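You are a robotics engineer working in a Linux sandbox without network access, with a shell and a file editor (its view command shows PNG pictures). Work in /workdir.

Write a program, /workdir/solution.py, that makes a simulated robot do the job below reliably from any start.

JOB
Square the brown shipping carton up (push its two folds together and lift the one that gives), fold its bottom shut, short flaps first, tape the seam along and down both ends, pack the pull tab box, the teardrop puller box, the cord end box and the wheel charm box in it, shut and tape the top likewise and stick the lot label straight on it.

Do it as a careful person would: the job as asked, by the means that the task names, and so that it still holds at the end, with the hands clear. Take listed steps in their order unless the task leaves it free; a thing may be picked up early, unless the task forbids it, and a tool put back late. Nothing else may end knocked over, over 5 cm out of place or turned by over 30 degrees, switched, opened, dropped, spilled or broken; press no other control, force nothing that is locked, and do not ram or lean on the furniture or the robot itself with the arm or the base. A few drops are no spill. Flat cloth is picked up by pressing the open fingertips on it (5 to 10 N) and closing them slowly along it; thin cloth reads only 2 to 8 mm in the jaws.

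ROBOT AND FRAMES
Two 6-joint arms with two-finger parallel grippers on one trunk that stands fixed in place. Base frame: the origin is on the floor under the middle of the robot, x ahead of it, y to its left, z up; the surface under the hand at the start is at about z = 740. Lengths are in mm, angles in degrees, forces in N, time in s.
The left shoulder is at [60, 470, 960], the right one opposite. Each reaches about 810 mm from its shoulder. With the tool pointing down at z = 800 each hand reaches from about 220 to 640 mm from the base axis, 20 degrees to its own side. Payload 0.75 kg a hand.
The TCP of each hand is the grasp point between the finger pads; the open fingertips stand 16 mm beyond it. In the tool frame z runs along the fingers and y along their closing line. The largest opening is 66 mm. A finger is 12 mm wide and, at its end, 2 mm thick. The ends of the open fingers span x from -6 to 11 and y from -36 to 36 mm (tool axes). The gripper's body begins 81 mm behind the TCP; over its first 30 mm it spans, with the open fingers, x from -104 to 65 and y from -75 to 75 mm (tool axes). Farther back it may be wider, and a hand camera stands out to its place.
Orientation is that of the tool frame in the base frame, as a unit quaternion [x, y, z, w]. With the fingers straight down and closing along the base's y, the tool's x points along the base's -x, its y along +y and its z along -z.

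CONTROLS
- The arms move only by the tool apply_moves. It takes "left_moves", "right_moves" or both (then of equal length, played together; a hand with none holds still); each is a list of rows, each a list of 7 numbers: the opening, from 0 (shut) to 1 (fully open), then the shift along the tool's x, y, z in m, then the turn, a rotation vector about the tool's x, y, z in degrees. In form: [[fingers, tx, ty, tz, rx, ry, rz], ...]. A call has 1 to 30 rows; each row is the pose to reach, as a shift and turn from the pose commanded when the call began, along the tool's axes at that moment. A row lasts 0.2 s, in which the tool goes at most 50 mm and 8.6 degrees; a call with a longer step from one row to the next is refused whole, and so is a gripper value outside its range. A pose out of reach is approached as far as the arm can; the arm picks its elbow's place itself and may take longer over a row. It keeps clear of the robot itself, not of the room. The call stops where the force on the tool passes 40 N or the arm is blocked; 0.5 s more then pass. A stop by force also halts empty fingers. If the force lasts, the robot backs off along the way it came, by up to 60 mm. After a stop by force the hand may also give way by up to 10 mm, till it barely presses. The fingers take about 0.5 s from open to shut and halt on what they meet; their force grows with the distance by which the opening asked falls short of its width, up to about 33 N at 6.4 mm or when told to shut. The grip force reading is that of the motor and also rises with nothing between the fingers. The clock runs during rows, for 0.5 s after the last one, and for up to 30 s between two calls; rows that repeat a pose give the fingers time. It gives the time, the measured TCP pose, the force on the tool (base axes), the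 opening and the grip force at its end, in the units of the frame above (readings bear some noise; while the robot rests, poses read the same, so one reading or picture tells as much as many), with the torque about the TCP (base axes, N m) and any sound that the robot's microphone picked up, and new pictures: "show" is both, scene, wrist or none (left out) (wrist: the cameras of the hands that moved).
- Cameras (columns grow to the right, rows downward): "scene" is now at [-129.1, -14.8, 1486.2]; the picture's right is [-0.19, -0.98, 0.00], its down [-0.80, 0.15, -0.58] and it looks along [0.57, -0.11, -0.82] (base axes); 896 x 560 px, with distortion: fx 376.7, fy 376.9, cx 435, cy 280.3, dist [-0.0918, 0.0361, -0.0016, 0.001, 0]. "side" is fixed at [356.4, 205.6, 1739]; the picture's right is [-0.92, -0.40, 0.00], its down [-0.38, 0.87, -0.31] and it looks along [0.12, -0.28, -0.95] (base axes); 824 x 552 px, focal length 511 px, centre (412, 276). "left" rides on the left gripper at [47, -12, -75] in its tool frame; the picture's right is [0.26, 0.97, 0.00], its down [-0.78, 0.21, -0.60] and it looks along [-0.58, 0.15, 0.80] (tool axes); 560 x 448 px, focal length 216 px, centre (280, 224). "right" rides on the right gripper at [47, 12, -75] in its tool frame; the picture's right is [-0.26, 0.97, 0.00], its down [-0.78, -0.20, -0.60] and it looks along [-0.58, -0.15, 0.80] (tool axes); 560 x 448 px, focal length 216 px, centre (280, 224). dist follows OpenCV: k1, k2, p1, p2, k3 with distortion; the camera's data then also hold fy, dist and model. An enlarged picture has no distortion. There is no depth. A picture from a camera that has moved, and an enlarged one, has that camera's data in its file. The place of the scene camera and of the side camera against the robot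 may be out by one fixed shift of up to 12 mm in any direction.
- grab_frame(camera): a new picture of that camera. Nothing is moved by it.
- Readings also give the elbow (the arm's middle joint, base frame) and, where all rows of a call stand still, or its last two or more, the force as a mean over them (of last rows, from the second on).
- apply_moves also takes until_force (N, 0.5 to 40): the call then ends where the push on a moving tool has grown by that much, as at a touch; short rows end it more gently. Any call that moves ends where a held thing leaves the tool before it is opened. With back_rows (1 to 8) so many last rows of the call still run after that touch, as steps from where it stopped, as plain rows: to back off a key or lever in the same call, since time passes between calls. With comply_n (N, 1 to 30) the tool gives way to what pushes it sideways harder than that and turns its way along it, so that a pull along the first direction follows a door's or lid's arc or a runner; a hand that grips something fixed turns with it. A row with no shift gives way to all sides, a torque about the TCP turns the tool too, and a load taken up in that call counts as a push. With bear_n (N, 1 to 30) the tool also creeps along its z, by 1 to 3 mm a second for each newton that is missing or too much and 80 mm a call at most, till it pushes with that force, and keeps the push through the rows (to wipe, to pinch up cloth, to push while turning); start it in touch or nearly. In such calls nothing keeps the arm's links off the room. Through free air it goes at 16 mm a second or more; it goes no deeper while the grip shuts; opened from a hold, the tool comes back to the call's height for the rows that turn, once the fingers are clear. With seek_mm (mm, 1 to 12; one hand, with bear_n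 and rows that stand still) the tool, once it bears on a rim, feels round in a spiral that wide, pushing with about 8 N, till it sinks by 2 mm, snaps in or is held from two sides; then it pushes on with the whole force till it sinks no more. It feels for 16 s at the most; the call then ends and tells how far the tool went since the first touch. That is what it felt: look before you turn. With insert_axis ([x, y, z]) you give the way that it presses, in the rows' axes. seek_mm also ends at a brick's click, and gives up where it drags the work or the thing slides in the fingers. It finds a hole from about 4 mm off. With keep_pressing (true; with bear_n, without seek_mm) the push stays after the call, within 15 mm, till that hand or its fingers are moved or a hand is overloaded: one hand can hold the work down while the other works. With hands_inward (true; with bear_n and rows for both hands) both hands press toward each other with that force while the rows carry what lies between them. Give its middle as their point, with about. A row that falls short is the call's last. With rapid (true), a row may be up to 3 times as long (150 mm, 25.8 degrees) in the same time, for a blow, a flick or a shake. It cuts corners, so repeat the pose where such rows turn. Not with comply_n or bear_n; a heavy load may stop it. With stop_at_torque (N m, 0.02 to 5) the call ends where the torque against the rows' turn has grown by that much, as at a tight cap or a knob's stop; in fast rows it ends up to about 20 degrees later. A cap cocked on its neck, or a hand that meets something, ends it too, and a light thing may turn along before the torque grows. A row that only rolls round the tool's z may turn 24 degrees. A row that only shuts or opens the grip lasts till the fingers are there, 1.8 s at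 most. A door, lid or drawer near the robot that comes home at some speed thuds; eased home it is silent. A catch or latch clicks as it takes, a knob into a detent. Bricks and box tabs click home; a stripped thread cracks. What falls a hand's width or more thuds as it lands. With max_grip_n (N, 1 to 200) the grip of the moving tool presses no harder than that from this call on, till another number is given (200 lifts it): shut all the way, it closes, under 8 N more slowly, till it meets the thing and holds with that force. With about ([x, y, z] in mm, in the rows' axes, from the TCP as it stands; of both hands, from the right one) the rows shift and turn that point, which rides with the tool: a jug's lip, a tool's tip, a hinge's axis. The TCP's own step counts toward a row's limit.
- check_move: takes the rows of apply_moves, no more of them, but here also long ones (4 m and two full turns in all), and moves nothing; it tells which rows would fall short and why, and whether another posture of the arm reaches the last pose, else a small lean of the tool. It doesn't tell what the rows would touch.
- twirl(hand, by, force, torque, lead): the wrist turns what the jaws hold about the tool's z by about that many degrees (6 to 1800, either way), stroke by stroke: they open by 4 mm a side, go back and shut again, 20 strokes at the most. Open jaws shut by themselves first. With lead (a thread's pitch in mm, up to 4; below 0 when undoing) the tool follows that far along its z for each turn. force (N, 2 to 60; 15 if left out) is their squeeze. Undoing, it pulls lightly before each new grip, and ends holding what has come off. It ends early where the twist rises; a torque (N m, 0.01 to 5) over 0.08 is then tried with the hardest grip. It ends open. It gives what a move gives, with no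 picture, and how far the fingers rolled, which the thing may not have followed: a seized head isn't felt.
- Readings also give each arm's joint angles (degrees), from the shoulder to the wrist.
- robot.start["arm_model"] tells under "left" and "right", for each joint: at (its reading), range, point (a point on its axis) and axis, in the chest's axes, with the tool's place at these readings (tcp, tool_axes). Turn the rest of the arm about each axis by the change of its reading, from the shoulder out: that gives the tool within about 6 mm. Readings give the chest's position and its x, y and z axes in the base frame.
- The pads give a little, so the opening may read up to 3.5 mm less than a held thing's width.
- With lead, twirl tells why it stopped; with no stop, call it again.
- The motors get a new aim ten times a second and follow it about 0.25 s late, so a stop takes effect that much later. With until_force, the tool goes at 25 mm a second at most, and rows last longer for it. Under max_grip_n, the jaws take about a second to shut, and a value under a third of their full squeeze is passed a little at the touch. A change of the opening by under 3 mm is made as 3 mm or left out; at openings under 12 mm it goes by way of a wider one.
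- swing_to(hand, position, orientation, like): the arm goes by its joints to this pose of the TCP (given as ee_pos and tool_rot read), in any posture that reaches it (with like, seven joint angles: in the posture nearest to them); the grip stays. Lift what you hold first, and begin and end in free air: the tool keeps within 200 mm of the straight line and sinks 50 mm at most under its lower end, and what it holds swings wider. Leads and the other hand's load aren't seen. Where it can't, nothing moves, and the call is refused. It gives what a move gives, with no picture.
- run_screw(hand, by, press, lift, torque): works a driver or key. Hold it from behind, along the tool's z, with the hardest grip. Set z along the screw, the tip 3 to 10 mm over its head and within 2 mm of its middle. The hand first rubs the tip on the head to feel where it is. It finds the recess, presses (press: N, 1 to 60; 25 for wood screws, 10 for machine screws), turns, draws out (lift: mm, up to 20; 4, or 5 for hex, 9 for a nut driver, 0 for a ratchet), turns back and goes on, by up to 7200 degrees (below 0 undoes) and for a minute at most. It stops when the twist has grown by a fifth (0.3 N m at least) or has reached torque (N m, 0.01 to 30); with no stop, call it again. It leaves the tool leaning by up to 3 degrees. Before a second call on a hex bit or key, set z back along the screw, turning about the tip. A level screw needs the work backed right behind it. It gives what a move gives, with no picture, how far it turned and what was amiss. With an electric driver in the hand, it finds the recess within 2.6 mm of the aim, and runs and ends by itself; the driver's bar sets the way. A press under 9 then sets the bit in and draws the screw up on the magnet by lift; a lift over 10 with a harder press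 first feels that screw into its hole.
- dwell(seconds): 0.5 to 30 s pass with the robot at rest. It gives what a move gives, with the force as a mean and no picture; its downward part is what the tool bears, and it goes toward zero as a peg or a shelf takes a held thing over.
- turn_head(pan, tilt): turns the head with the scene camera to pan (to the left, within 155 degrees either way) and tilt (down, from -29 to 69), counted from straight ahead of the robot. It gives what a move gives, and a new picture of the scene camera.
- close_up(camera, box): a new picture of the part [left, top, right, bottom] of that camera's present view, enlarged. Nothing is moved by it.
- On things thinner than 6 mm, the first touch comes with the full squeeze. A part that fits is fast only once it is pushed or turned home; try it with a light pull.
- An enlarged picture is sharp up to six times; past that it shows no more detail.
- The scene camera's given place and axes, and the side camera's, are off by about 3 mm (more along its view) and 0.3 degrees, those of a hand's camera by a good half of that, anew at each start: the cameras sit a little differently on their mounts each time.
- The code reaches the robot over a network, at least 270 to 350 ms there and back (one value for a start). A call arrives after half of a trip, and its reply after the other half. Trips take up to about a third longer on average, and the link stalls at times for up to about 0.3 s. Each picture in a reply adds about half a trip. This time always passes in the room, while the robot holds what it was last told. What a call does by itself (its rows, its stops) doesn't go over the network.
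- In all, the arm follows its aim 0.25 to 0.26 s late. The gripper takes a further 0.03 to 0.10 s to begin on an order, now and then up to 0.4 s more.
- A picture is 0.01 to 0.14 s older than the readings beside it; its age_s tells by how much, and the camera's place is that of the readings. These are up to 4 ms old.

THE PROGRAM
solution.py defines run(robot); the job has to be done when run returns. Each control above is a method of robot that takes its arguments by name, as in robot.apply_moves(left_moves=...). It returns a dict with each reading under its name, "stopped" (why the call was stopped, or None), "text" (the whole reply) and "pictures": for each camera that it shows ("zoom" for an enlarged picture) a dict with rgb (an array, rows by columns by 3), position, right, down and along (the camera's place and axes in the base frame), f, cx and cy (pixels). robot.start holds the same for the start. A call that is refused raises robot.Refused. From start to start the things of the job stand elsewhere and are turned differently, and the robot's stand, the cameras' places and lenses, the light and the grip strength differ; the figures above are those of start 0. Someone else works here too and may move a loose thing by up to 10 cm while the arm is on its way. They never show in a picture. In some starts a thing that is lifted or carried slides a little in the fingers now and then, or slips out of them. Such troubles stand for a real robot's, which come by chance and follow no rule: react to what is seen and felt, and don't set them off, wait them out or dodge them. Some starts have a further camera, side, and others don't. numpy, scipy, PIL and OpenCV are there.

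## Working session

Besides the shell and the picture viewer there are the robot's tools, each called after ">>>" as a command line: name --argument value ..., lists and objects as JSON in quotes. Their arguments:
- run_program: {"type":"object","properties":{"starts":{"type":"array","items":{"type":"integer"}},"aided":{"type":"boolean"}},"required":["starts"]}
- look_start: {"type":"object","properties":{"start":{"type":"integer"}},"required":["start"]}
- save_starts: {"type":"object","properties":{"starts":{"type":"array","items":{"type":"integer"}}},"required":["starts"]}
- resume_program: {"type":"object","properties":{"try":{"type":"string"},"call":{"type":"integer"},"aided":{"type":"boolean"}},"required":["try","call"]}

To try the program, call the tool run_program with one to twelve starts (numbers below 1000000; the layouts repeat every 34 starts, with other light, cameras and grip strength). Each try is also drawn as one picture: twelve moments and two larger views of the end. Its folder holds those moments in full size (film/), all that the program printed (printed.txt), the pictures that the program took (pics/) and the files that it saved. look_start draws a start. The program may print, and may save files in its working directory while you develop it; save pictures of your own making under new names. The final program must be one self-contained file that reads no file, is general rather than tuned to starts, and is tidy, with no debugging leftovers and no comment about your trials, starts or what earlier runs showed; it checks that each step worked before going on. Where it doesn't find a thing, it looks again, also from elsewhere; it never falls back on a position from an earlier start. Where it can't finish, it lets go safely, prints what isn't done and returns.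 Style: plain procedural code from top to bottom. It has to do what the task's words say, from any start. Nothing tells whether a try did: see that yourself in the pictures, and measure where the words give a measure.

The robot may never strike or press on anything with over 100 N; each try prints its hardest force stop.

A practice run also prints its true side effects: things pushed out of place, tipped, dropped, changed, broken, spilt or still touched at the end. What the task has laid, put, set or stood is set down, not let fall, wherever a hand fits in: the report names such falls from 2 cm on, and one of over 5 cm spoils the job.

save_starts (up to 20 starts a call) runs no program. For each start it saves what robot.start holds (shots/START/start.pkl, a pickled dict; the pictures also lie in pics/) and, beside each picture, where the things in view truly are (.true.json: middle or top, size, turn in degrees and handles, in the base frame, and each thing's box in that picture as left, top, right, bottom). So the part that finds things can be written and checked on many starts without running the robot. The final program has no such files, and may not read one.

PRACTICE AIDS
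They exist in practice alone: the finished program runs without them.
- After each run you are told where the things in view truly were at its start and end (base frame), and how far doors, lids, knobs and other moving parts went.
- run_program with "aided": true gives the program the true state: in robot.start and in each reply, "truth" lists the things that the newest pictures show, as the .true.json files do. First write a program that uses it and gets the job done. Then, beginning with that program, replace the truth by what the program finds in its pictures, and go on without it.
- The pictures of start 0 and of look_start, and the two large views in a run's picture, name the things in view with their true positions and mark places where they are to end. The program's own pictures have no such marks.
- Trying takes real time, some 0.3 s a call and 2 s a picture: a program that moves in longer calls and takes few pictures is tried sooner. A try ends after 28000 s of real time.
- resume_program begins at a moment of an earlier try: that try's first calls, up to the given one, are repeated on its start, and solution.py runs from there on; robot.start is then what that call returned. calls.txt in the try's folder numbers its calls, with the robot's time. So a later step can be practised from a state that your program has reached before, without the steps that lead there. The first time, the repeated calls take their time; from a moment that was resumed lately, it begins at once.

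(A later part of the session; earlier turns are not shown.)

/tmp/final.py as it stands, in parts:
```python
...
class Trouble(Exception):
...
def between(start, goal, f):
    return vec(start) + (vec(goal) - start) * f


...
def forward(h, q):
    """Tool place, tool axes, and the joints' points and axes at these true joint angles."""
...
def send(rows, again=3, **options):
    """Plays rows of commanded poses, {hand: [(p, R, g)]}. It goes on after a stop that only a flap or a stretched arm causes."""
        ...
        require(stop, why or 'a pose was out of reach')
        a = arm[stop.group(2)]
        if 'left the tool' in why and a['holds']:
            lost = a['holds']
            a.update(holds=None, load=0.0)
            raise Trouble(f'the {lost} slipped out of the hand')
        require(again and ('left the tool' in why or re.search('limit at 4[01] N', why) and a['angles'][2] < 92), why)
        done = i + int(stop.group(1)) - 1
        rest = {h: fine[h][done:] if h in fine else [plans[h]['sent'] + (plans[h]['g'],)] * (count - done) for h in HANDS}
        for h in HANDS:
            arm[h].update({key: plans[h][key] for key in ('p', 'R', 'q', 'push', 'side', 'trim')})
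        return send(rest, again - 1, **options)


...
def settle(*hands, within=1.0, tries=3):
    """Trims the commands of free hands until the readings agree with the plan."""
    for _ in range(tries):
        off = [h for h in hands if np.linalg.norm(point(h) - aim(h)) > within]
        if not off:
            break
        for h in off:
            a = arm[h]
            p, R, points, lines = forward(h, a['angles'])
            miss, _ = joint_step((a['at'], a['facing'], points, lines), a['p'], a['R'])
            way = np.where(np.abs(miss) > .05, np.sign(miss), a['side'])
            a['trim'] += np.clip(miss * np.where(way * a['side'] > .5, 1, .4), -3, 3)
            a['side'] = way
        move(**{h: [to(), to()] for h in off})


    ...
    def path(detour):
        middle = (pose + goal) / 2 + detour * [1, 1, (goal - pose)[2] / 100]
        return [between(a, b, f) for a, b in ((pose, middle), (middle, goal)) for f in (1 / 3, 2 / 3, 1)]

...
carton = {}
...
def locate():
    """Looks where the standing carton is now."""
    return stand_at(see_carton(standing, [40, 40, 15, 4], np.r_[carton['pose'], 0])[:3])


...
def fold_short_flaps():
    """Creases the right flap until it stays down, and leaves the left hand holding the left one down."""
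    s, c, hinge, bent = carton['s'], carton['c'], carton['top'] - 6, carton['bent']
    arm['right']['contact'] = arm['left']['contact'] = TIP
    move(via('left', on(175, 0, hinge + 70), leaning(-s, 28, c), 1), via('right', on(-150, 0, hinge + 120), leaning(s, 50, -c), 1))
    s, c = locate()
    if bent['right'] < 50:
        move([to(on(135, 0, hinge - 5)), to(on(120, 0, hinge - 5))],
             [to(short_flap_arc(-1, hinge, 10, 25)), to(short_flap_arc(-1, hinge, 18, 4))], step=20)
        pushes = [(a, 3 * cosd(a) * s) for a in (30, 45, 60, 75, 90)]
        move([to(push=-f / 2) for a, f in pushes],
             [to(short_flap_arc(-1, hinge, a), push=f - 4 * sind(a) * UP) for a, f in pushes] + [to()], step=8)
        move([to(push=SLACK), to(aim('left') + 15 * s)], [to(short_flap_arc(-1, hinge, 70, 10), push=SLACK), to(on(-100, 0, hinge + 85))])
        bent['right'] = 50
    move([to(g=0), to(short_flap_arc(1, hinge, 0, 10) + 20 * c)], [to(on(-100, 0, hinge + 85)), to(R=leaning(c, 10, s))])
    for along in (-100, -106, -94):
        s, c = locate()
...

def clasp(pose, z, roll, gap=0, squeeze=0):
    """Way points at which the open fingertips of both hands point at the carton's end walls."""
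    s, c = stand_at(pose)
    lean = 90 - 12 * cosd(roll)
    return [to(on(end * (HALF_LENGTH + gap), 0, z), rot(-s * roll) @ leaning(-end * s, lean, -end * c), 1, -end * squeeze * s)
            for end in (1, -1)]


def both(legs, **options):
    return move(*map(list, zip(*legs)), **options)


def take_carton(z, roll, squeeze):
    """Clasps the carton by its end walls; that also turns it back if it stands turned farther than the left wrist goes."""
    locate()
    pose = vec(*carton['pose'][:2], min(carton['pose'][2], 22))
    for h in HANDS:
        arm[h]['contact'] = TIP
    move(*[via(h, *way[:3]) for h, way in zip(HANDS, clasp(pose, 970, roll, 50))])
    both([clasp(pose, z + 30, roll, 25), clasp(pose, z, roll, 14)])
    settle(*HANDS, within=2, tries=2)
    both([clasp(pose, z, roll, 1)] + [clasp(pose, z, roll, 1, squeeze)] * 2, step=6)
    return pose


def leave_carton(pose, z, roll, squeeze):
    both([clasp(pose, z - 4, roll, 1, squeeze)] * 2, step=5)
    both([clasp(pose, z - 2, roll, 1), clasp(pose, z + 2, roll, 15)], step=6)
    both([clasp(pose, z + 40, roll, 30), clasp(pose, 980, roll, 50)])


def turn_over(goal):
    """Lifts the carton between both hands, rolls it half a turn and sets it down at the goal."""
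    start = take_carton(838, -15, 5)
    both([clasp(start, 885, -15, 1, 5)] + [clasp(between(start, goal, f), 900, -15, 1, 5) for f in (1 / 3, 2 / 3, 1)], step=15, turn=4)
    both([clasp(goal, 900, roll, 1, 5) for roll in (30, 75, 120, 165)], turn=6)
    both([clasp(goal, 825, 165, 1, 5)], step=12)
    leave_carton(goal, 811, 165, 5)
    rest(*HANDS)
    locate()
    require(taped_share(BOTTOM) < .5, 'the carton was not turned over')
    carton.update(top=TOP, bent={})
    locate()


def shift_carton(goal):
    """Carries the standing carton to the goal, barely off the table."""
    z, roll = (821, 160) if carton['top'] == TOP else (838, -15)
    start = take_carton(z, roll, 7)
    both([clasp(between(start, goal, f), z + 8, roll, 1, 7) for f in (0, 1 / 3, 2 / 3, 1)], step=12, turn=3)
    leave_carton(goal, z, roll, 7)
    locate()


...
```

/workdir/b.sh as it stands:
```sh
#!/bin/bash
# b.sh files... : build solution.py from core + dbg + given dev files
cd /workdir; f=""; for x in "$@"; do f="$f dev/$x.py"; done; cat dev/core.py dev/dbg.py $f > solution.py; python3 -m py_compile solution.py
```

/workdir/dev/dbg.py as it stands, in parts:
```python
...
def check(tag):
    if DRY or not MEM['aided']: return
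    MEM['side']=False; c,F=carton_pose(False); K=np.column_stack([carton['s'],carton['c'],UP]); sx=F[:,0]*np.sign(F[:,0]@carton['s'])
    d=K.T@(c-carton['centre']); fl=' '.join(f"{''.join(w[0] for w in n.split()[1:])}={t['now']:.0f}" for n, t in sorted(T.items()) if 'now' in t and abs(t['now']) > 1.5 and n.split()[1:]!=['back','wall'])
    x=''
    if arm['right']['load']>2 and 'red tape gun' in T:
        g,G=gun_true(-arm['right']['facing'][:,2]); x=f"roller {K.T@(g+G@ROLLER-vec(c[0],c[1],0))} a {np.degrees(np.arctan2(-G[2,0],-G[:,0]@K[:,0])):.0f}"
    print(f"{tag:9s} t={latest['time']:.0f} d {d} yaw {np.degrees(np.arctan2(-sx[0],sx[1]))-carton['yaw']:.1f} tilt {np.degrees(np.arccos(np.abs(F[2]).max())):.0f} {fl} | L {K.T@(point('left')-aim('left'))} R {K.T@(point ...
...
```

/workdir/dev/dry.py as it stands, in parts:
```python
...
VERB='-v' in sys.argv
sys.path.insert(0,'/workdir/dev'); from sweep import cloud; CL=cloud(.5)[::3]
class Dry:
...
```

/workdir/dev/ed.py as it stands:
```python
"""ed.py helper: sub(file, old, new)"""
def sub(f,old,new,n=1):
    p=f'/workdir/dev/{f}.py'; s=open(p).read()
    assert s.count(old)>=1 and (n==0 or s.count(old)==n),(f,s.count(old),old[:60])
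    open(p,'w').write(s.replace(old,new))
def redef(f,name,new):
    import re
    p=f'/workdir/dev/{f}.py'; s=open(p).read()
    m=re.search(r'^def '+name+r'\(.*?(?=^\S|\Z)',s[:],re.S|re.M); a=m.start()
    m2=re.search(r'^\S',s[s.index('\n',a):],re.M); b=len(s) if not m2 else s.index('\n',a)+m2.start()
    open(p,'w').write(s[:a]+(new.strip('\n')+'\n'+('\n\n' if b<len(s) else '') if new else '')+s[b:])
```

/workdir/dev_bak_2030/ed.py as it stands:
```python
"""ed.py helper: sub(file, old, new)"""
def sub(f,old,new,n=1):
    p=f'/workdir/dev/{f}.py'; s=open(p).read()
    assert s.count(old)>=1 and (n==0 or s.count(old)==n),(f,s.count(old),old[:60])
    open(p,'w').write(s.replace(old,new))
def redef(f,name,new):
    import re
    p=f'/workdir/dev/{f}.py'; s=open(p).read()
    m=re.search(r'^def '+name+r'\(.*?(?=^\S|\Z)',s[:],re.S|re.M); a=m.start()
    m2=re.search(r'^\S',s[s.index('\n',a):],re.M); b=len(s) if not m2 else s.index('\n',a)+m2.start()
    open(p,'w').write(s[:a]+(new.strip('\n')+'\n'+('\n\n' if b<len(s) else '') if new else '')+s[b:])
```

```bash
cd /workdir; cat runs/101_start69/out.txt | sed 's/lbf=90 //; s/rbf=90 //; s/fbf=90 //; s/bbf=[0-9]* //' | cut -c1-170
```

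```text
== squeeze 10
[781] carton01 [377.2 -96.3  24.   -3. ] share 0.86
clasped   t=795 d [  0.5   3.9 862.5] yaw 2.2 tilt 1 lw=88 rw=88 | L [-0.6 -0.7  1. ] R [0.  2.7 3.5] 
lifted    t=800 d [  0.7   6.7 925.9] yaw 2.1 tilt 1 lw=88 rw=88 | L [-1.3  2.8  3.8] R [-1.5  4.7  1.9] 
r30       t=803 d [  1.8 -13.7 917. ] yaw 1.8 tilt 45 lw=88 rw=88 | L [-0.1 -2.4  1. ] R [ 0.1 -0.7  1.1] 
      F [ 1.8 10.3  3.7] [  3.2 -10.1   3.9] rot [-0.3 -0.2 -0.3] [ 0.1 -0.4  0.2]
r75       t=806 d [  1.  -20.6 901.9] yaw 1.1 tilt 1 lw=88 rw=88 | L [-1.6 -2.6 -0.3] R [ 0.6 -1.8  1.7] 
      F [-6.8 11.7  4.9] [ -7.3 -15.6   6.4] rot [ 0.2 -0.1 -0.5] [ 0.2 -0.   0.6]
r120      t=809 d [  2.7  -7.8 888.4] yaw -0.5 tilt 45 lw=88 rw=88 | L [0.1 5.1 0.5] R [2.  2.6 3.3] 
      F [ 1.1 10.5 -9. ] [ -3.  -11.9  -7.6] rot [-0.3 -0.   1.2] [ 0.6  0.1 -0.8]
r165      t=812 d [  3.3   8.2 883.9] yaw -0.6 tilt 0 lw=88 rw=88 | L [0.8 5.5 3.3] R [1.3 3.8 4. ] 
      F [ 9.6 11.3 -8. ] [ 9.3 -6.1 -9. ] rot [-1.   0.   1.5] [ 1.1 -0.  -0.6]
r120      t=815 d [  2.8  -7.3 889.9] yaw -0.3 tilt 44 lw=88 rw=88 | L [0.1 5.6 2.2] R [2.1 3.2 5.3] 
      F [-5.8 14.3  3.5] [ -6.  -14.4   5.1] rot [-0.5 -0.   1.3] [ 0.9  0.1 -0.8]
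r75       t=818 d [  0.8 -19.3 901. ] yaw 1.5 tilt 1 lw=88 rw=88 | L [-1.6 -2.3 -0.8] R [0.5 0.7 0.5] 
      F [ 7.3  9.  -9.6] [  8.4  -5.9 -10. ] rot [ 0.3  0.1 -0.5] [ 0.1 -0.1  0. ]
r30       t=821 d [  1.4 -13.6 916.4] yaw 1.9 tilt 45 lw=88 rw=88 | L [-0.4 -1.9  0.1] R [-0.2 -0.6  0.1] 
      F [ 8.3  7.9 -9.8] [  5.2  -5.8 -10.1] rot [-0.   0.2 -0.3] [0.1 0.1 0.5]
r-15      t=824 d [  1.3   6.  926.1] yaw 1.6 tilt 0 lw=88 rw=88 | L [-0.2  3.7  3.9] R [0.  3.2 2.8] 
      F [-8.2 13.4  3.1] [-10.  -17.4   4.9] rot [-1.  -0.5  0.5] [ 0.9 -0.5 -0.5]
down      t=831 d [ -1.7   4.8 861.2] yaw 1.9 tilt 0 lw=88 rw=87 | L [-3.1  0.8  5.5] R [-1.5  3.8  4.6] 
== squeeze 14
[845] carton02 [378.4 -97.   24.5  -3.2] share 0.89
clasped   t=858 d [  0.3   6.3 864.3] yaw 2.8 tilt 2 lw=88 rw=87 | L [-1.1  1.3  0.4] R [-0.4  5.5  6.7] 
lifted    t=862 d [  0.9   9.6 927.6] yaw 2.8 tilt 0 lw=87 rw=87 | L [-1.9  5.5  4.2] R [-2.2  8.3  3.9] 
r30       t=865 d [  2.  -14.3 918.2] yaw 1.6 tilt 45 lw=87 rw=87 | L [ 0.2 -0.7  1.6] R [ 1.  -1.4  1.8] 
      F [ 4.  15.2  3.3] [  3.5 -12.9   3.9] rot [-0.6 -0.2 -0.3] [ 0.3 -0.3  0.6]
r75       t=868 d [  1.8 -21.4 901.7] yaw 0.8 tilt 2 lw=87 rw=87 | L [-1.6 -3.   0.3] R [ 1.1 -2.2  0.3] 
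      F [-5.9 16.8  5.5] [ -8.4 -19.6   4.6] rot [-0.   0.  -0.7] [ 0.1 -0.2  0.4]
r120      t=871 d [  2.8  -7.2 889.4] yaw -1.4 tilt 45 lw=87 rw=87 | L [-0.4  6.9  3.3] R [1.9 3.  3.3] 
      F [  0.4  16.2 -10.3] [ -3.6 -16.8  -8.5] rot [-0.8  0.1  1.6] [ 0.8 -0.  -1. ]
r165      t=874 d [  3.2   9.5 883.9] yaw -0.8 tilt 1 lw=87 rw=87 | L [0.3 6.1 5.7] R [0.4 6.2 3.6] 
      F [10.2 15.  -9. ] [ 10.4 -12.1  -9.7] rot [-1.4 -0.1  1.8] [ 1.2 -0.1 -1.5]
r120      t=877 d [  1.8  -5.5 890.9] yaw -0.2 tilt 45 lw=87 rw=87 | L [-0.7  6.7  3.9] R [1.4 6.9 6.3] 
      F [-5.7 16.7  3.3] [ -6.6 -19.7   5.6] rot [-0.8 -0.2  1.5] [ 1.2  0.1 -1.5]
r75       t=880 d [  1.3 -20.  901.4] yaw 1.5 tilt 2 lw=87 rw=87 | L [-1.  -2.1  0.7] R [0.9 0.7 0. ] 
      F [  8.2  12.6 -10. ] [  8.  -10.5  -9.7] rot [ 0.2 -0.1 -0.5] [0.1 0.1 0.3]
r30       t=884 d [  2.1 -14.8 918. ] yaw 1.5 tilt 45 lw=87 rw=87 | L [ 0.2 -0.9  1.1] R [ 0.9 -2.   0.7] 
      F [  7.4  13.1 -10.4] [  8.2  -8.8 -10.6] rot [-0.2 -0.2 -0.4] [ 0.3 -0.1  0.4]
r-15      t=886 d [  2.2   7.7 928.6] yaw 2.4 tilt 0 lw=87 rw=87 | L [-0.2  5.1  4.9] R [0.  5.1 4.3] 
      F [-6.9 18.9  3.7] [ -8.4 -23.2   4.7] rot [-1.5 -0.3  0.9] [ 1.4 -0.3 -0.9]
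down      t=894 d [ -0.6   6.2 862.1] yaw 2.5 tilt 0 lw=87 rw=87 | L [-1.7  2.5  4.7] R [-0.4  5.8  5.3] 
== squeeze 7
[908] carton03 [379.3 -97.1  25.1  -3.2] share 0.88
clasped   t=922 d [  0.4   5.  862.5] yaw 2.4 tilt 1 lw=87 rw=87 | L [-0.4  1.6 -1.4] R [0.1 2.8 2.3] 
lifted    t=926 d [  2.3   5.7 926.2] yaw 2.5 tilt 1 lw=87 rw=87 | L [0.4 3.2 3. ] R [0.2 2.1 0.2] 
r30       t=930 d [  2.1 -14.1 917.8] yaw 1.7 tilt 45 lw=87 rw=87 | L [0.5 0.4 0.7] R [ 0.8 -1.6 -0.3] 
      F [2.2 7.3 3.7] [ 2.4 -6.4  2.7] rot [-0.1  0.1 -0.1] [ 0.2 -0.   0.5]
r75       t=932 d [  1.5 -21.2 901.2] yaw 0.8 tilt 2 lw=87 rw=87 | L [-1.  -0.3  0.3] R [ 0.8 -1.6 -0.3] 
      F [-6.6  8.7  5.1] [ -7.8 -10.9   4.7] rot [-0.1 -0.3 -0.6] [-0.   0.   0.4]
r120      t=936 d [  2.2  -9.8 886.2] yaw -1.0 tilt 45 lw=87 rw=87 | L [-0.6  4.4  1.8] R [1.  2.3 0.8] 
      F [ 0.2  8.3 -8.4] [-2.3 -9.6 -8.5] rot [-0.2 -0.3  0.8] [ 0.2 -0.1 -0.5]
r165      t=938 d [  2.5   6.  880.1] yaw -1.3 tilt 0 lw=87 rw=87 | L [0.4 3.  1.8] R [0.6 3.1 1.8] 
      F [ 9.7  7.  -7.9] [ 9.  -3.7 -8.7] rot [-0.6  0.1  0.8] [ 0.6  0.1 -0.5]
r120      t=942 d [  1.5  -9.3 886.9] yaw -0.5 tilt 44 lw=87 rw=87 | L [-1.2  4.4  1.7] R [0.5 4.  2.7] 
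      F [-5.9  9.8  3.4] [ -8.5 -12.    5.7] rot [-0.5 -0.3  0.7] [ 0.6 -0.  -0.7]
r75       t=944 d [  1.3 -21.4 900.7] yaw 0.8 tilt 2 lw=87 rw=87 | L [-1.3 -1.  -0.5] R [ 0.8 -1.3 -1.2] 
      F [ 8.   6.3 -9.6] [  8.6  -2.7 -11.2] rot [-0.  -0.1 -0.2] [-0.1  0.1  0.2]
r30       t=948 d [  1.9 -14.8 916.8] yaw 2.0 tilt 45 lw=87 rw=87 | L [ 0.3 -0.6 -0.1] R [ 0.7 -1.8 -2. ] 
      F [ 6.5  5.8 -8.6] [  5.4  -4.2 -11. ] rot [ 0.1  0.1 -0. ] [-0.1 -0.   0.4]
r-15      t=950 d [  2.3   5.2 927.2] yaw 2.2 tilt 0 lw=87 rw=87 | L [0.4 3.3 2.6] R [0.3 1.7 1.9] 
      F [-6.6 10.6  4.7] [ -9.7 -14.    4. ] rot [-0.6 -0.2  0.5] [ 0.6 -0.3 -0.2]
down      t=958 d [ -0.8   5.3 861.6] yaw 2.3 tilt 0 btf=2 lw=87 rw=87 | L [-1.5  2.5  3.5] R [-0.8  3.1  3.4] 
== squeeze 5
[972] carton04 [379.9 -96.9  25.1  -3.2] share 0.89
clasped   t=986 d [  0.6   4.  861.7] yaw 2.2 tilt 0 lw=87 rw=87 | L [-0.2  3.2 -0.1] R [0.5 1.7 1.6] 
lifted    t=991 d [  2.6   5.1 920.9] yaw 2.7 tilt 7 lw=87 rw=87 | L [0.5 3.7 1.1] R [0.1 1.7 0.1] 
r30       t=994 d [  2.6 -11.4 914.3] yaw 2.2 tilt 38 lw=87 rw=87 | L [0.7 0.5 1.9] R [ 1.2 -1.3 -0.6] 
      F [2.7 4.3 4.3] [ 2.2 -4.5  4.1] rot [-0.1  0.3  0.1] [-0.1  0.   0.5]
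r75       t=997 d [  1.6 -16.3 899.6] yaw 1.2 tilt 7 lw=87 rw=87 | L [-1.2 -0.5  0.4] R [ 0.7 -1.1 -1.6] 
      F [-5.5  6.4  4.8] [ -8.  -10.    5.1] rot [-0.  -0.1 -0.3] [-0.   0.   0.6]
r120      t=1000 d [  1.7  -6.  887.9] yaw -0.6 tilt 39 lw=87 rw=87 | L [-1.   3.7  0.9] R [ 1.2  3.1 -0. ] 
      F [ 0.3  5.8 -9.1] [-1.6 -6.3 -9.1] rot [-0.1 -0.1  0.4] [ 0.1  0.1 -0.5]
r165      t=1003 d [  2.5  -7.2 874.1] yaw -0.9 tilt 28 lw=87 rw=87 | L [0.9 1.8 1.6] R [1.1 3.3 1.2] 
      F [10.1  4.8 -9.2] [ 9.6 -0.8 -9.1] rot [-0.5 -0.   0.8] [ 0.4 -0.  -0.6]
r120      t=1006 d [  0.9 -23.5 892. ] yaw 0.3 tilt 17 lw=87 rw=87 | L [-0.9  3.1  2. ] R [0.9 2.5 1. ] 
      F [-5.8  6.   3.8] [-7.9 -9.9  4.8] rot [-0.4 -0.1  0.5] [ 0.5 -0.  -0.3]
r75       t=1009 d [  1.3 -25.8 913. ] yaw 1.8 tilt 28 lw=87 rw=87 | L [-0.6 -0.5 -0.5] R [ 1.2 -0.4 -1.4] 
      F [ 7.7  3.5 -9.8] [  8.2  -0.8 -12. ] rot [ 0.1  0.1 -0.2] [-0.2 -0.1  0.4]
r30       t=1012 d [  2.2  -9.9 929.3] yaw 2.5 tilt 18 lw=87 rw=87 | L [ 1.1 -0.8  0.3] R [ 1.1 -1.8 -2.3] 
      F [ 4.4  4.6 -7.5] [  5.4  -1.2 -11.6] rot [-0.1  0.5 -0.1] [-0.5  0.1  0.4]
r-15      t=1015 d [  2.8  17.1 931.6] yaw 2.1 tilt 27 lw=87 rw=87 | L [1.4 3.3 2. ] R [0.8 0.9 0.7] 
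      F [-6.2  7.4  4.4] [ -9.6 -11.6   4.9] rot [-0.4 -0.   0.5] [ 0.2 -0.2 -0.1]
down      t=1022 d [ -0.3  13.2 875.5] yaw 2.4 tilt 14 btf=4 lw=87 rw=87 | L [-2.   2.6  2.7] R [-0.9  2.5  3.2] 
```

```bash
cd /workdir && cat > /tmp/p3.py <<'E'
import sys; sys.path.insert(0,'/workdir/dev')
from ed import *
sub('steps',"def clasp(pose, z, roll, gap=0, squeeze=0):\n    \"\"\"Way points at which the open fingertips of both hands point at the carton's end walls.\"\"\"",
 "def clasp(pose, z, roll, gap=1, squeeze=0):\n    \"\"\"Way points at which the open fingertips of both hands point at the carton's end walls.\"\"\"")
sub('steps',"def both(legs, **options):","def clasped(pose, z, roll):\n    return clasp(pose, z, roll, squeeze=10)\n\n\ndef both(legs, **options):")
sub('steps',"def take_carton(z, roll, squeeze):","def take_carton(z, roll):")
sub('steps',"both([clasp(pose, z, roll, 1)] + [clasp(pose, z, roll, 1, squeeze)] * 2, step=6)","both([clasp(pose, z, roll)] + [clasped(pose, z, roll)] * 2, step=6)")
redef('steps','leave_carton','''def leave_carton(pose, z, roll):
    both([clasped(pose, z - 6, roll)] * 2, step=5)
    check('down')
    both([clasp(pose, z - 3, roll), clasp(pose, z + 2, roll, 15)], step=6)
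    both([clasp(pose, z + 40, roll, 30), clasp(pose, 980, roll, 50)])
''')
sub('steps',"""    start = take_carton(838, -15, 5)
    both([clasp(start, 885, -15, 1, 5)] + [clasp(between(start, goal, f), 900, -15, 1, 5) for f in (1 / 3, 2 / 3, 1)], step=15, turn=4)
    check('lifted')
    both([clasp(goal, 900, roll, 1, 5) for roll in (30, 75, 120, 165)], turn=6)
    check('rolled')
    both([clasp(goal, 825, 165, 1, 5)], step=12)
    leave_carton(goal, 811, 165, 5)
""","""    start = take_carton(838, -15)
    both([clasped(start, 885, -15)] + [clasped(between(start, goal, f), 900, -15) for f in (1 / 3, 2 / 3, 1)], step=15, turn=4)
    check('lifted')
    both([clasped(goal, 900, roll) for roll in (30, 75, 120, 165)], turn=6)
    check('rolled')
    both([clasped(goal, 825, 165)], step=12)
    leave_carton(goal, 811, 165)
""")
sub('steps',"""    start = take_carton(z, roll, 7)
    both([clasp(between(start, goal, f), z + 8, roll, 1, 7) for f in (0, 1 / 3, 2 / 3, 1)], step=12, turn=3)
    leave_carton(goal, z, roll, 7)
""","""    start = take_carton(z, roll)
    both([clasped(between(start, goal, f), z + 8, roll) for f in (0, 1 / 3, 2 / 3, 1)], step=12, turn=3)
    check('shifted')
    leave_carton(goal, z, roll)
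""")
sub('core',"        rest = {h: fine[h][done:]","        remaining = {h: fine[h][done:]")
sub('core',"return send(rest, again - 1","return send(remaining, again - 1")
sub('core',"            p, R, points, lines = forward(h, a['angles'])\n            miss, _","            points, lines = forward(h, a['angles'])[2:]\n            miss, _")
sub('steps',"""    s, c = locate()
    top = carton['top']

    def roll(x, lean, force):""","""    s, top = locate()[0], carton['top']

    def roll(x, lean, force):""")
E
python3 /tmp/p3.py; ./b.sh vision find steps prep main tail; time python3 dev/dry.py 3 22 2>&1 | tail -30; python3 dev/final.py /tmp/final.py
```

```text
== layout 3
L stand_carton_up:2192 r [462. -45. 988.] [ 39.  33.  57.  24.  70. -56.] jump 27
L tape_up:1414 tape_seam:1359 r [ 428. -225.  782.] [  36.   17.  144. -165.   81.   -2.] fore 168
L label_carton:1642 lay_label:1602 l [345. -64. 966.] [ 59.  22. 100. 133.  13. -47.] pitch 13
L label_carton:1642 lay_label:1606 l [319. -74. 928.] [ 62.  26. 104. 158.  17. -72.] pitch 13
== layout 22
L tape_up:1414 tape_seam:1359 r [ 428. -225.  782.] [  36.   17.  144. -165.   81.   -2.] fore 168
L label_carton:1642 lay_label:1602 l [345. -64. 966.] [ 59.  22. 101. 133.  13. -47.] pitch 13
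L label_carton:1642 lay_label:1606 l [319. -74. 928.] [ 62.  26. 104. 158.  17. -72.] pitch 13
unused globals set()
 unused in spot_flat_carton {'reach'}
 unused in spot_gun {'reach'}
2004 lines; longest 164
real	0m55.343s
user	0m54.665s
sys	0m0.195s
```

>>> run_program --starts '[76,77,78,79,80,81,82,83,84,85,86,87]' --aided true

```text
start 76: the program ran to its end; ended at 1502 s after 915 calls; force stops 0; side effects: none; picture: runs/102_start76/film.png
truly, at the start (base frame, mm): brown shipping carton middle [405.0, -196.0, 742.0], turned -58.0 degrees; pull tab box middle [333.0, 5.0, 757.0], turned -171.0 degrees; brown shipping carton inside top [371.0, -217.0, 818.0], turned -58.0 degrees; teardrop puller box middle [308.0, 161.0, 757.0], turned -13.0 degrees; cord end box middle [475.0, 34.0, 757.0], turned 89.0 degrees; wheel charm box middle [480.0, 148.0, 757.0], turned 39.0 degrees; lot label middle [604.0, 70.0, 815.0], turned -87.0 degrees; brown shipping carton back wall middle [484.0, -324.0, 751.0], turned to 178.0 degrees (shut 90.0, open 0.0); brown shipping carton left wall middle [386.0, -167.0, 748.0], turned to 2.0 degrees (shut 90.0, open 0.0); brown shipping carton back bottom flap middle [413.0, -368.0, 751.0], turned to 0.0 degrees (shut 90.0, open 0.0); brown shipping carton back top flap middle [555.0, -279.0, 751.0], turned to 0.0 degrees (shut 90.0, open 0.0); brown shipping carton front bottom flap middle [334.0, -241.0, 742.0], turned to 0.0 degrees (shut 90.0, open 0.0); brown shipping carton left bottom flap middle [318.0, -209.0, 748.0], turned to 0.0 degrees (shut 90.0, open 0.0); brown shipping carton front top flap middle [476.0, -152.0, 742.0], turned to 0.0 degrees (shut 90.0, open 0.0); brown shipping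 carton left top flap middle [454.0, -124.0, 748.0], turned to 0.0 degrees (shut 90.0, open 0.0); label feeder middle [630.0, 72.0, 777.0], turned -87.0 degrees
truly, at the end (base frame, mm): brown shipping carton middle [464.0, -116.0, 787.0], turned -85.0 degrees; pull tab box middle [385.0, -64.0, 764.0], turned -174.0 degrees; teardrop puller box middle [390.0, -129.0, 760.0], turned 7.0 degrees; cord end box middle [383.0, -62.0, 798.0], turned -174.0 degrees; wheel charm box middle [388.0, -128.0, 794.0], turned 6.0 degrees; lot label middle [418.0, -126.0, 835.0], turned -174.0 degrees; red tape gun middle [488.0, -625.0, 769.0], turned 6.0 degrees; brown shipping carton right wall middle [398.0, -238.0, 787.0], turned to 87.5 degrees (shut 90.0, open 0.0); brown shipping carton right top flap middle [393.0, -200.0, 828.0], turned to 91.6 degrees (shut 90.0, open 0.0)
truly, parts that move: brown shipping carton back wall turns from 90 (shut) to 0 (open) degrees: 178 at the start, 45 to 178 on the way, 92.5 at the end; brown shipping carton left wall turns from 90 (shut) to 0 (open) degrees: 2 at the start, 2 to 111.6 on the way, 87.5 at the end; brown shipping carton back bottom flap turns from 90 (shut) to 0 (open) degrees: 0 at the start, -7.6 to 90.4 on the way, 90 at the end; brown shipping carton back top flap turns from 90 (shut) to 0 (open) degrees: 0 at the start, -2.8 to 90.4 on the way, 89.9 at the end; brown shipping carton front bottom flap turns from 90 (shut) to 0 (open) degrees: 0 at the start, -1.5 to 90.4 on the way, 90 at the end; brown shipping carton left bottom flap turns from 90 (shut) to 0 (open) degrees: 0 at the start, 0 to 90 on the way, 89.7 at the end; brown shipping carton front top flap turns from 90 (shut) to 0 (open) degrees: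 0 at the start, 0 to 90.4 on the way, 90.3 at the end; brown shipping carton left top flap turns from 90 (shut) to 0 (open) degrees: 0 at the start, 0 to 90.1 on the way, 89.9 at the end

start 77: the program ran to its end; ended at 1063 s after 668 calls; force stops 0; side effects: none; picture: runs/102_start77/film.png
truly, at the start (base frame, mm): brown shipping carton middle [414.0, -78.0, 742.0], turned -72.0 degrees; pull tab box middle [322.0, 144.0, 757.0], turned -37.0 degrees; brown shipping carton inside top [376.0, -90.0, 818.0], turned -72.0 degrees; teardrop puller box middle [300.0, 264.0, 757.0], turned -175.0 degrees; cord end box middle [518.0, 162.0, 757.0], turned 101.0 degrees; wheel charm box middle [463.0, 288.0, 757.0], turned 156.0 degrees; lot label middle [604.0, 215.0, 815.0], turned -90.0 degrees; brown shipping carton left bottom flap middle [327.0, -69.0, 748.0], turned to 0.0 degrees (shut 90.0, open 0.0); brown shipping carton front bottom flap middle [334.0, -104.0, 742.0], turned to 0.0 degrees (shut 90.0, open 0.0); brown shipping carton left wall middle [403.0, -44.0, 748.0], turned to 2.0 degrees (shut 90.0, open 0.0); label feeder middle [630.0, 215.0, 777.0], turned -90.0 degrees; brown shipping carton back bottom flap middle [381.0, -246.0, 751.0], turned to 0.0 degrees (shut 90.0, open 0.0); brown shipping carton left top flap middle [479.0, -19.0, 748.0], turned to 0.0 degrees (shut 90.0, open 0.0); brown shipping carton front top flap middle [493.0, -51.0, 742.0], turned to 0.0 degrees (shut 90.0, open 0.0); brown shipping carton back wall middle [461.0, -220.0, 751.0], turned to 178.0 degrees (shut 90.0, open 0.0); brown shipping carton back top flap middle [540.0, -194.0, 751.0], turned to 0.0 degrees (shut 90.0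, open 0.0)
truly, at the end (base frame, mm): brown shipping carton middle [325.0, -137.0, 861.0], turned -62.0 degrees; pull tab box middle [289.0, 373.0, 757.0], turned 90.0 degrees; brown shipping carton inside top [393.0, -101.0, 901.0], turned -62.0 degrees; teardrop puller box middle [300.0, 264.0, 757.0], turned -175.0 degrees; cord end box middle [370.0, 370.0, 757.0], turned 90.0 degrees; wheel charm box middle [463.0, 288.0, 757.0], turned 156.0 degrees; lot label middle [604.0, 215.0, 815.0], turned -90.0 degrees; red tape gun middle [475.0, -484.0, 789.0], turned 88.0 degrees; brown shipping carton left bottom flap middle [359.0, -39.0, 903.0], turned to 89.9 degrees (shut 90.0, open 0.0); brown shipping carton left wall middle [342.0, -5.0, 861.0], turned to 87.8 degrees (shut 90.0, open 0.0); brown shipping carton right wall middle [447.0, -203.0, 861.0], turned to 87.8 degrees (shut 90.0, open 0.0); brown shipping carton back bottom flap middle [430.0, -88.0, 907.0], turned to 90.2 degrees (shut 90.0, open 0.0); brown shipping carton right bottom flap middle [430.0, -168.0, 903.0], turned to 90.8 degrees (shut 90.0, open 0.0); brown shipping carton back wall middle [464.0, -70.0, 861.0], turned to 92.2 degrees (shut 90.0, open 0.0); brown shipping carton left top flap middle [342.0, -5.0, 782.0], turned to 0.0 degrees (shut 90.0, open 0.0); brown shipping carton front bottom flap middle [359.0, -119.0, 907.0], turned to 90.2 degrees (shut 90.0, open 0.0)
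truly, parts that move: brown shipping carton left bottom flap turns from 90 (shut) to 0 (open) degrees: 0 at the start, -1 to 90.1 on the way, 89.9 at the end; brown shipping carton front bottom flap turns from 90 (shut) to 0 (open) degrees: 0 at the start, -1.8 to 90.4 on the way, 90.2 at the end; brown shipping carton left wall turns from 90 (shut) to 0 (open) degrees: 2 at the start, 2 to 135 on the way, 87.8 at the end; brown shipping carton back bottom flap turns from 90 (shut) to 0 (open) degrees: 0 at the start, -8.9 to 90.3 on the way, 90.2 at the end; brown shipping carton left top flap turns from 90 (shut) to 0 (open) degrees: 0 at the start, 0 to 0 on the way, 0 at the end; brown shipping carton front top flap turns from 90 (shut) to 0 (open) degrees: 0 at the start, -0.2 to 1.6 on the way, -0.2 at the end; brown shipping carton back wall turns from 90 (shut) to 0 (open) degrees: 178 at the start, 45 to 178 on the way, 92.2 at the end; brown shipping carton back top flap turns from 90 (shut) to 0 (open) degrees: 0 at the start, 0 to 4 on the way, 1.7 at the end
TROUBLE the tape gun slipped out of the hand ['attempt:1695', 'tape_up:1415', 'put_gun_down:1312', 'go:302', 'move:298', 'send:526']

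start 78: the program ran to its end; ended at 1235 s after 740 calls; force stops 0; side effects: none; picture: runs/102_start78/film.png
truly, at the start (base frame, mm): brown shipping carton middle [524.0, -180.0, 742.0], turned -85.0 degrees; pull tab box middle [407.0, 35.0, 757.0], turned -114.0 degrees; brown shipping carton inside top [484.0, -183.0, 818.0], turned -85.0 degrees; teardrop puller box middle [388.0, 191.0, 757.0], turned 48.0 degrees; cord end box middle [549.0, 47.0, 757.0], turned -13.0 degrees; wheel charm box middle [547.0, 144.0, 757.0], turned 179.0 degrees; lot label middle [654.0, 115.0, 815.0], turned -90.0 degrees; brown shipping carton front bottom flap middle [440.0, -187.0, 742.0], turned to 0.0 degrees (shut 90.0, open 0.0); brown shipping carton left bottom flap middle [441.0, -152.0, 748.0], turned to 0.0 degrees (shut 90.0, open 0.0); brown shipping carton back bottom flap middle [453.0, -337.0, 751.0], turned to 0.0 degrees (shut 90.0, open 0.0); brown shipping carton left wall middle [521.0, -145.0, 748.0], turned to 2.0 degrees (shut 90.0, open 0.0); brown shipping carton back wall middle [537.0, -329.0, 751.0], turned to 178.0 degrees (shut 90.0, open 0.0); brown shipping carton left top flap middle [601.0, -138.0, 748.0], turned to 0.0 degrees (shut 90.0, open 0.0); brown shipping carton front top flap middle [607.0, -173.0, 742.0], turned to 0.0 degrees (shut 90.0, open 0.0); brown shipping carton back top flap middle [620.0, -322.0, 751.0], turned to 0.0 degrees (shut 90.0, open 0.0); red tape gun middle [486.0, -544.0, 769.0], turned 8.0 degrees
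truly, at the end (base frame, mm): brown shipping carton middle [450.0, 48.0, 787.0], turned -91.0 degrees; pull tab box middle [613.0, 294.0, 775.0], turned -92.0 degrees; brown shipping carton inside top [374.0, 49.0, 748.0], turned -91.0 degrees; teardrop puller box middle [316.0, 287.0, 757.0], turned 90.0 degrees; cord end box middle [660.0, 239.0, 757.0], turned -145.0 degrees; wheel charm box middle [391.0, 288.0, 757.0], turned 91.0 degrees; lot label middle [654.0, 115.0, 815.0], turned -90.0 degrees; red tape gun middle [485.0, -543.0, 769.0], turned 10.0 degrees; brown shipping carton left top flap middle [376.0, 161.0, 867.0], turned to 0.0 degrees (shut 90.0, open 0.0)
truly, parts that move: brown shipping carton front bottom flap turns from 90 (shut) to 0 (open) degrees: 0 at the start, -2.9 to 90.3 on the way, 90.1 at the end; brown shipping carton left bottom flap turns from 90 (shut) to 0 (open) degrees: 0 at the start, 0 to 90 on the way, 89.8 at the end; brown shipping carton back bottom flap turns from 90 (shut) to 0 (open) degrees: 0 at the start, -8.3 to 90.3 on the way, 90.1 at the end; brown shipping carton left wall turns from 90 (shut) to 0 (open) degrees: 2 at the start, 2 to 134.1 on the way, 89.7 at the end; brown shipping carton back wall turns from 90 (shut) to 0 (open) degrees: 178 at the start, 45.8 to 178 on the way, 90.3 at the end; brown shipping carton left top flap turns from 90 (shut) to 0 (open) degrees: 0 at the start, 0 to 0 on the way, 0 at the end; brown shipping carton front top flap turns from 90 (shut) to 0 (open) degrees: 0 at the start, -0.2 to 1.5 on the way, -0.2 at the end; brown shipping carton back top flap turns from 90 (shut) to 0 (open) degrees: 0 at the start, 0 to 2 on the way, 1.4 at the end
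TROUBLE the pull tab box was not found ['attempt:1695', 'pack_box:1537', 'park_box:1994', 'find:872']

start 79: the program ran to its end; ended at 1539 s after 936 calls; force stops 5, the hardest at 47 N; side effects: none; picture: runs/102_start79/film.png
truly, at the start (base frame, mm): pull tab box middle [371.0, 36.0, 757.0], turned 45.0 degrees; brown shipping carton inside top [476.0, -147.0, 818.0], turned -97.0 degrees; teardrop puller box middle [345.0, 174.0, 757.0], turned 10.0 degrees; cord end box middle [490.0, 25.0, 757.0], turned 3.0 degrees; wheel charm box middle [503.0, 170.0, 757.0], turned 22.0 degrees; lot label middle [638.0, 75.0, 815.0], turned -81.0 degrees; brown shipping carton left bottom flap middle [441.0, -107.0, 748.0], turned to 0.0 degrees (shut 90.0, open 0.0); brown shipping carton front bottom flap middle [433.0, -142.0, 742.0], turned to 0.0 degrees (shut 90.0, open 0.0); brown shipping carton left wall middle [520.0, -117.0, 748.0], turned to 2.0 degrees (shut 90.0, open 0.0); label feeder middle [663.0, 79.0, 777.0], turned -81.0 degrees; brown shipping carton back bottom flap middle [414.0, -291.0, 751.0], turned to 0.0 degrees (shut 90.0, open 0.0); brown shipping carton left top flap middle [599.0, -127.0, 748.0], turned to 0.0 degrees (shut 90.0, open 0.0); brown shipping carton back wall middle [497.0, -301.0, 751.0], turned to 178.0 degrees (shut 90.0, open 0.0)
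truly, at the end (base frame, mm): brown shipping carton middle [463.0, -113.0, 787.0], turned -84.0 degrees; pull tab box middle [382.0, -60.0, 764.0], turned -174.0 degrees; brown shipping carton inside top [387.0, -122.0, 748.0], turned -84.0 degrees; teardrop puller box middle [388.0, -125.0, 760.0], turned 4.0 degrees; cord end box middle [380.0, -58.0, 798.0], turned 3.0 degrees; wheel charm box middle [388.0, -126.0, 794.0], turned 3.0 degrees; lot label middle [417.0, -120.0, 835.0], turned -174.0 degrees; red tape gun middle [509.0, -499.0, 769.0], turned 1.0 degrees; brown shipping carton right wall middle [399.0, -232.0, 787.0], turned to 90.5 degrees (shut 90.0, open 0.0); brown shipping carton right top flap middle [395.0, -194.0, 829.0], turned to 89.9 degrees (shut 90.0, open 0.0)
truly, parts that move: brown shipping carton left bottom flap turns from 90 (shut) to 0 (open) degrees: 0 at the start, 0 to 90 on the way, 89.7 at the end; brown shipping carton front bottom flap turns from 90 (shut) to 0 (open) degrees: 0 at the start, -0.6 to 90.3 on the way, 90 at the end; brown shipping carton left wall turns from 90 (shut) to 0 (open) degrees: 2 at the start, 2 to 134.5 on the way, 90.5 at the end; brown shipping carton back bottom flap turns from 90 (shut) to 0 (open) degrees: 0 at the start, -8.8 to 90.3 on the way, 90 at the end; brown shipping carton left top flap turns from 90 (shut) to 0 (open) degrees: 0 at the start, 0 to 91.6 on the way, 89.9 at the end; brown shipping carton back wall turns from 90 (shut) to 0 (open) degrees: 178 at the start, 45 to 178 on the way, 89.5 at the end; brown shipping carton right bottom flap turns from 90 (shut) to 0 (open) degrees: -0 at the start, -0 to 148.2 on the way, 89.7 at the end; brown shipping carton back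 top flap turns from 90 (shut) to 0 (open) degrees: 0 at the start, -1.5 to 90.3 on the way, 89.8 at the end

start 80: the program ran to its end; ended at 1381 s after 856 calls; force stops 0; side effects: none; picture: runs/102_start80/film.png
truly, at the start (base frame, mm): brown shipping carton middle [485.0, -133.0, 742.0], turned -116.0 degrees; pull tab box middle [364.0, 106.0, 757.0], turned 28.0 degrees; brown shipping carton inside top [450.0, -115.0, 818.0], turned -116.0 degrees; teardrop puller box middle [399.0, 221.0, 757.0], turned -42.0 degrees; cord end box middle [513.0, 79.0, 757.0], turned 103.0 degrees; wheel charm box middle [497.0, 215.0, 757.0], turned 95.0 degrees; lot label middle [645.0, 171.0, 815.0], turned -101.0 degrees; brown shipping carton back bottom flap middle [345.0, -231.0, 751.0], turned to 0.0 degrees (shut 90.0, open 0.0); brown shipping carton front bottom flap middle [410.0, -96.0, 742.0], turned to 0.0 degrees (shut 90.0, open 0.0); brown shipping carton left bottom flap middle [429.0, -66.0, 748.0], turned to 0.0 degrees (shut 90.0, open 0.0); brown shipping carton right bottom flap middle [333.0, -264.0, 744.0], turned to -0.0 degrees (shut 90.0, open 0.0); brown shipping carton back wall middle [420.0, -267.0, 751.0], turned to 178.0 degrees (shut 90.0, open 0.0); brown shipping carton left wall middle [501.0, -101.0, 748.0], turned to 2.0 degrees (shut 90.0, open 0.0); brown shipping carton back top flap middle [496.0, -304.0, 751.0], turned to 0.0 degrees (shut 90.0, open 0.0); brown shipping carton front top flap middle [561.0, -169.0, 742.0], turned to 0.0 degrees (shut 90.0, open 0.0); brown shipping carton left top flap middle [573.0, -136.0, 748.0], turned to 0.0 degrees (shut 90.0, open 0.0)
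truly, at the end (base frame, mm): brown shipping carton middle [453.0, -65.0, 787.0], turned -69.0 degrees; pull tab box middle [367.0, -38.0, 764.0], turned 19.0 degrees; brown shipping carton inside top [382.0, -93.0, 748.0], turned -69.0 degrees; teardrop puller box middle [387.0, -101.0, 760.0], turned 21.0 degrees; cord end box middle [363.0, -37.0, 798.0], turned -159.0 degrees; wheel charm box middle [384.0, -102.0, 794.0], turned -159.0 degrees; lot label middle [417.0, -86.0, 835.0], turned -159.0 degrees; red tape gun middle [513.0, -533.0, 769.0], turned -8.0 degrees
truly, parts that move: brown shipping carton back bottom flap turns from 90 (shut) to 0 (open) degrees: 0 at the start, -9.4 to 90.3 on the way, 90 at the end; brown shipping carton front bottom flap turns from 90 (shut) to 0 (open) degrees: 0 at the start, -1.2 to 90.3 on the way, 90 at the end; brown shipping carton left bottom flap turns from 90 (shut) to 0 (open) degrees: 0 at the start, -1.1 to 90 on the way, 89.7 at the end; brown shipping carton right bottom flap turns from 90 (shut) to 0 (open) degrees: -0 at the start, -0 to 156.5 on the way, 89.7 at the end; brown shipping carton back wall turns from 90 (shut) to 0 (open) degrees: 178 at the start, 45.9 to 178 on the way, 91.9 at the end; brown shipping carton left wall turns from 90 (shut) to 0 (open) degrees: 2 at the start, 2 to 108.7 on the way, 88.1 at the end; brown shipping carton back top flap turns from 90 (shut) to 0 (open) degrees: 0 at the start, -1.7 to 90.3 on the way, 90.2 at the end; brown shipping carton front top flap turns from 90 (shut) to 0 (open) degrees: 0 at the start, -0.5 to 90.3 on the way, 90.3 at the end

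start 81: the program ran to its end; ended at 1371 s after 861 calls; force stops 0; side effects: none; picture: runs/102_start81/film.png
truly, at the start (base frame, mm): brown shipping carton middle [470.0, -90.0, 742.0], turned -90.0 degrees; pull tab box middle [385.0, 95.0, 757.0], turned -46.0 degrees; brown shipping carton inside top [430.0, -90.0, 818.0], turned -90.0 degrees; teardrop puller box middle [341.0, 233.0, 757.0], turned 49.0 degrees; cord end box middle [520.0, 128.0, 757.0], turned 124.0 degrees; wheel charm box middle [510.0, 220.0, 757.0], turned 2.0 degrees; lot label middle [654.0, 165.0, 815.0], turned -90.0 degrees; brown shipping carton left bottom flap middle [390.0, -55.0, 748.0], turned to 0.0 degrees (shut 90.0, open 0.0); brown shipping carton front bottom flap middle [386.0, -90.0, 742.0], turned to 0.0 degrees (shut 90.0, open 0.0); brown shipping carton left wall middle [470.0, -55.0, 748.0], turned to 2.0 degrees (shut 90.0, open 0.0); brown shipping carton back bottom flap middle [386.0, -240.0, 751.0], turned to 0.0 degrees (shut 90.0, open 0.0); brown shipping carton back wall middle [470.0, -240.0, 751.0], turned to 178.0 degrees (shut 90.0, open 0.0); brown shipping carton left top flap middle [550.0, -55.0, 748.0], turned to 0.0 degrees (shut 90.0, open 0.0); brown shipping carton front top flap middle [554.0, -90.0, 742.0], turned to 0.0 degrees (shut 90.0, open 0.0); brown shipping carton back top flap middle [554.0, -240.0, 751.0], turned to 0.0 degrees (shut 90.0, open 0.0); label feeder middle [680.0, 165.0, 777.0], turned -90.0 degrees
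truly, at the end (base frame, mm): brown shipping carton middle [455.0, -68.0, 787.0], turned -69.0 degrees; pull tab box middle [363.0, -36.0, 764.0], turned 21.0 degrees; brown shipping carton inside top [383.0, -95.0, 748.0], turned -69.0 degrees; teardrop puller box middle [385.0, -98.0, 760.0], turned 18.0 degrees; cord end box middle [362.0, -32.0, 798.0], turned -162.0 degrees; wheel charm box middle [386.0, -96.0, 794.0], turned 18.0 degrees; lot label middle [410.0, -87.0, 835.0], turned -160.0 degrees; red tape gun middle [502.0, -486.0, 769.0], turned 11.0 degrees
truly, parts that move: brown shipping carton left bottom flap turns from 90 (shut) to 0 (open) degrees: 0 at the start, 0 to 90 on the way, 89.7 at the end; brown shipping carton front bottom flap turns from 90 (shut) to 0 (open) degrees: 0 at the start, -1.3 to 90.3 on the way, 90 at the end; brown shipping carton left wall turns from 90 (shut) to 0 (open) degrees: 2 at the start, 2 to 134.9 on the way, 89.8 at the end; brown shipping carton back bottom flap turns from 90 (shut) to 0 (open) degrees: 0 at the start, -8.3 to 90.3 on the way, 90 at the end; brown shipping carton back wall turns from 90 (shut) to 0 (open) degrees: 178 at the start, 45.1 to 178 on the way, 90.2 at the end; brown shipping carton left top flap turns from 90 (shut) to 0 (open) degrees: 0 at the start, 0 to 90.1 on the way, 89.9 at the end; brown shipping carton front top flap turns from 90 (shut) to 0 (open) degrees: 0 at the start, -0.7 to 90.3 on the way, 90.3 at the end; brown shipping carton back top flap turns from 90 (shut) to 0 (open) degrees: 0 at the start, -2.3 to 90.3 on the way, 90 at the end

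start 82: the program ran to its end; ended at 1445 s after 884 calls; force stops 0; side effects: none; picture: runs/102_start82/film.png
truly, at the start (base frame, mm): brown shipping carton middle [470.0, -140.0, 742.0], turned -90.0 degrees; pull tab box middle [385.0, 60.0, 757.0], turned 3.0 degrees; brown shipping carton inside top [430.0, -140.0, 818.0], turned -90.0 degrees; teardrop puller box middle [352.0, 154.0, 757.0], turned 46.0 degrees; cord end box middle [494.0, 36.0, 757.0], turned -54.0 degrees; wheel charm box middle [534.0, 161.0, 757.0], turned 47.0 degrees; lot label middle [654.0, 115.0, 815.0], turned -90.0 degrees; brown shipping carton left bottom flap middle [390.0, -105.0, 748.0], turned to 0.0 degrees (shut 90.0, open 0.0); brown shipping carton front bottom flap middle [386.0, -140.0, 742.0], turned to 0.0 degrees (shut 90.0, open 0.0); brown shipping carton back bottom flap middle [386.0, -290.0, 751.0], turned to 0.0 degrees (shut 90.0, open 0.0); brown shipping carton left wall middle [470.0, -105.0, 748.0], turned to 2.0 degrees (shut 90.0, open 0.0); brown shipping carton back wall middle [470.0, -290.0, 751.0], turned to 178.0 degrees (shut 90.0, open 0.0); brown shipping carton left top flap middle [550.0, -105.0, 748.0], turned to 0.0 degrees (shut 90.0, open 0.0); brown shipping carton front top flap middle [554.0, -140.0, 742.0], turned to 0.0 degrees (shut 90.0, open 0.0); brown shipping carton back top flap middle [554.0, -290.0, 751.0], turned to 0.0 degrees (shut 90.0, open 0.0); label feeder middle [680.0, 115.0, 777.0], turned -90.0 degrees
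truly, at the end (base frame, mm): brown shipping carton middle [456.0, -59.0, 787.0], turned -68.0 degrees; pull tab box middle [364.0, -29.0, 764.0], turned 24.0 degrees; teardrop puller box middle [386.0, -91.0, 760.0], turned -158.0 degrees; cord end box middle [362.0, -28.0, 798.0], turned 22.0 degrees; wheel charm box middle [387.0, -92.0, 794.0], turned 22.0 degrees; lot label middle [418.0, -84.0, 835.0], turned -158.0 degrees; red tape gun middle [506.0, -536.0, 769.0], turned 12.0 degrees
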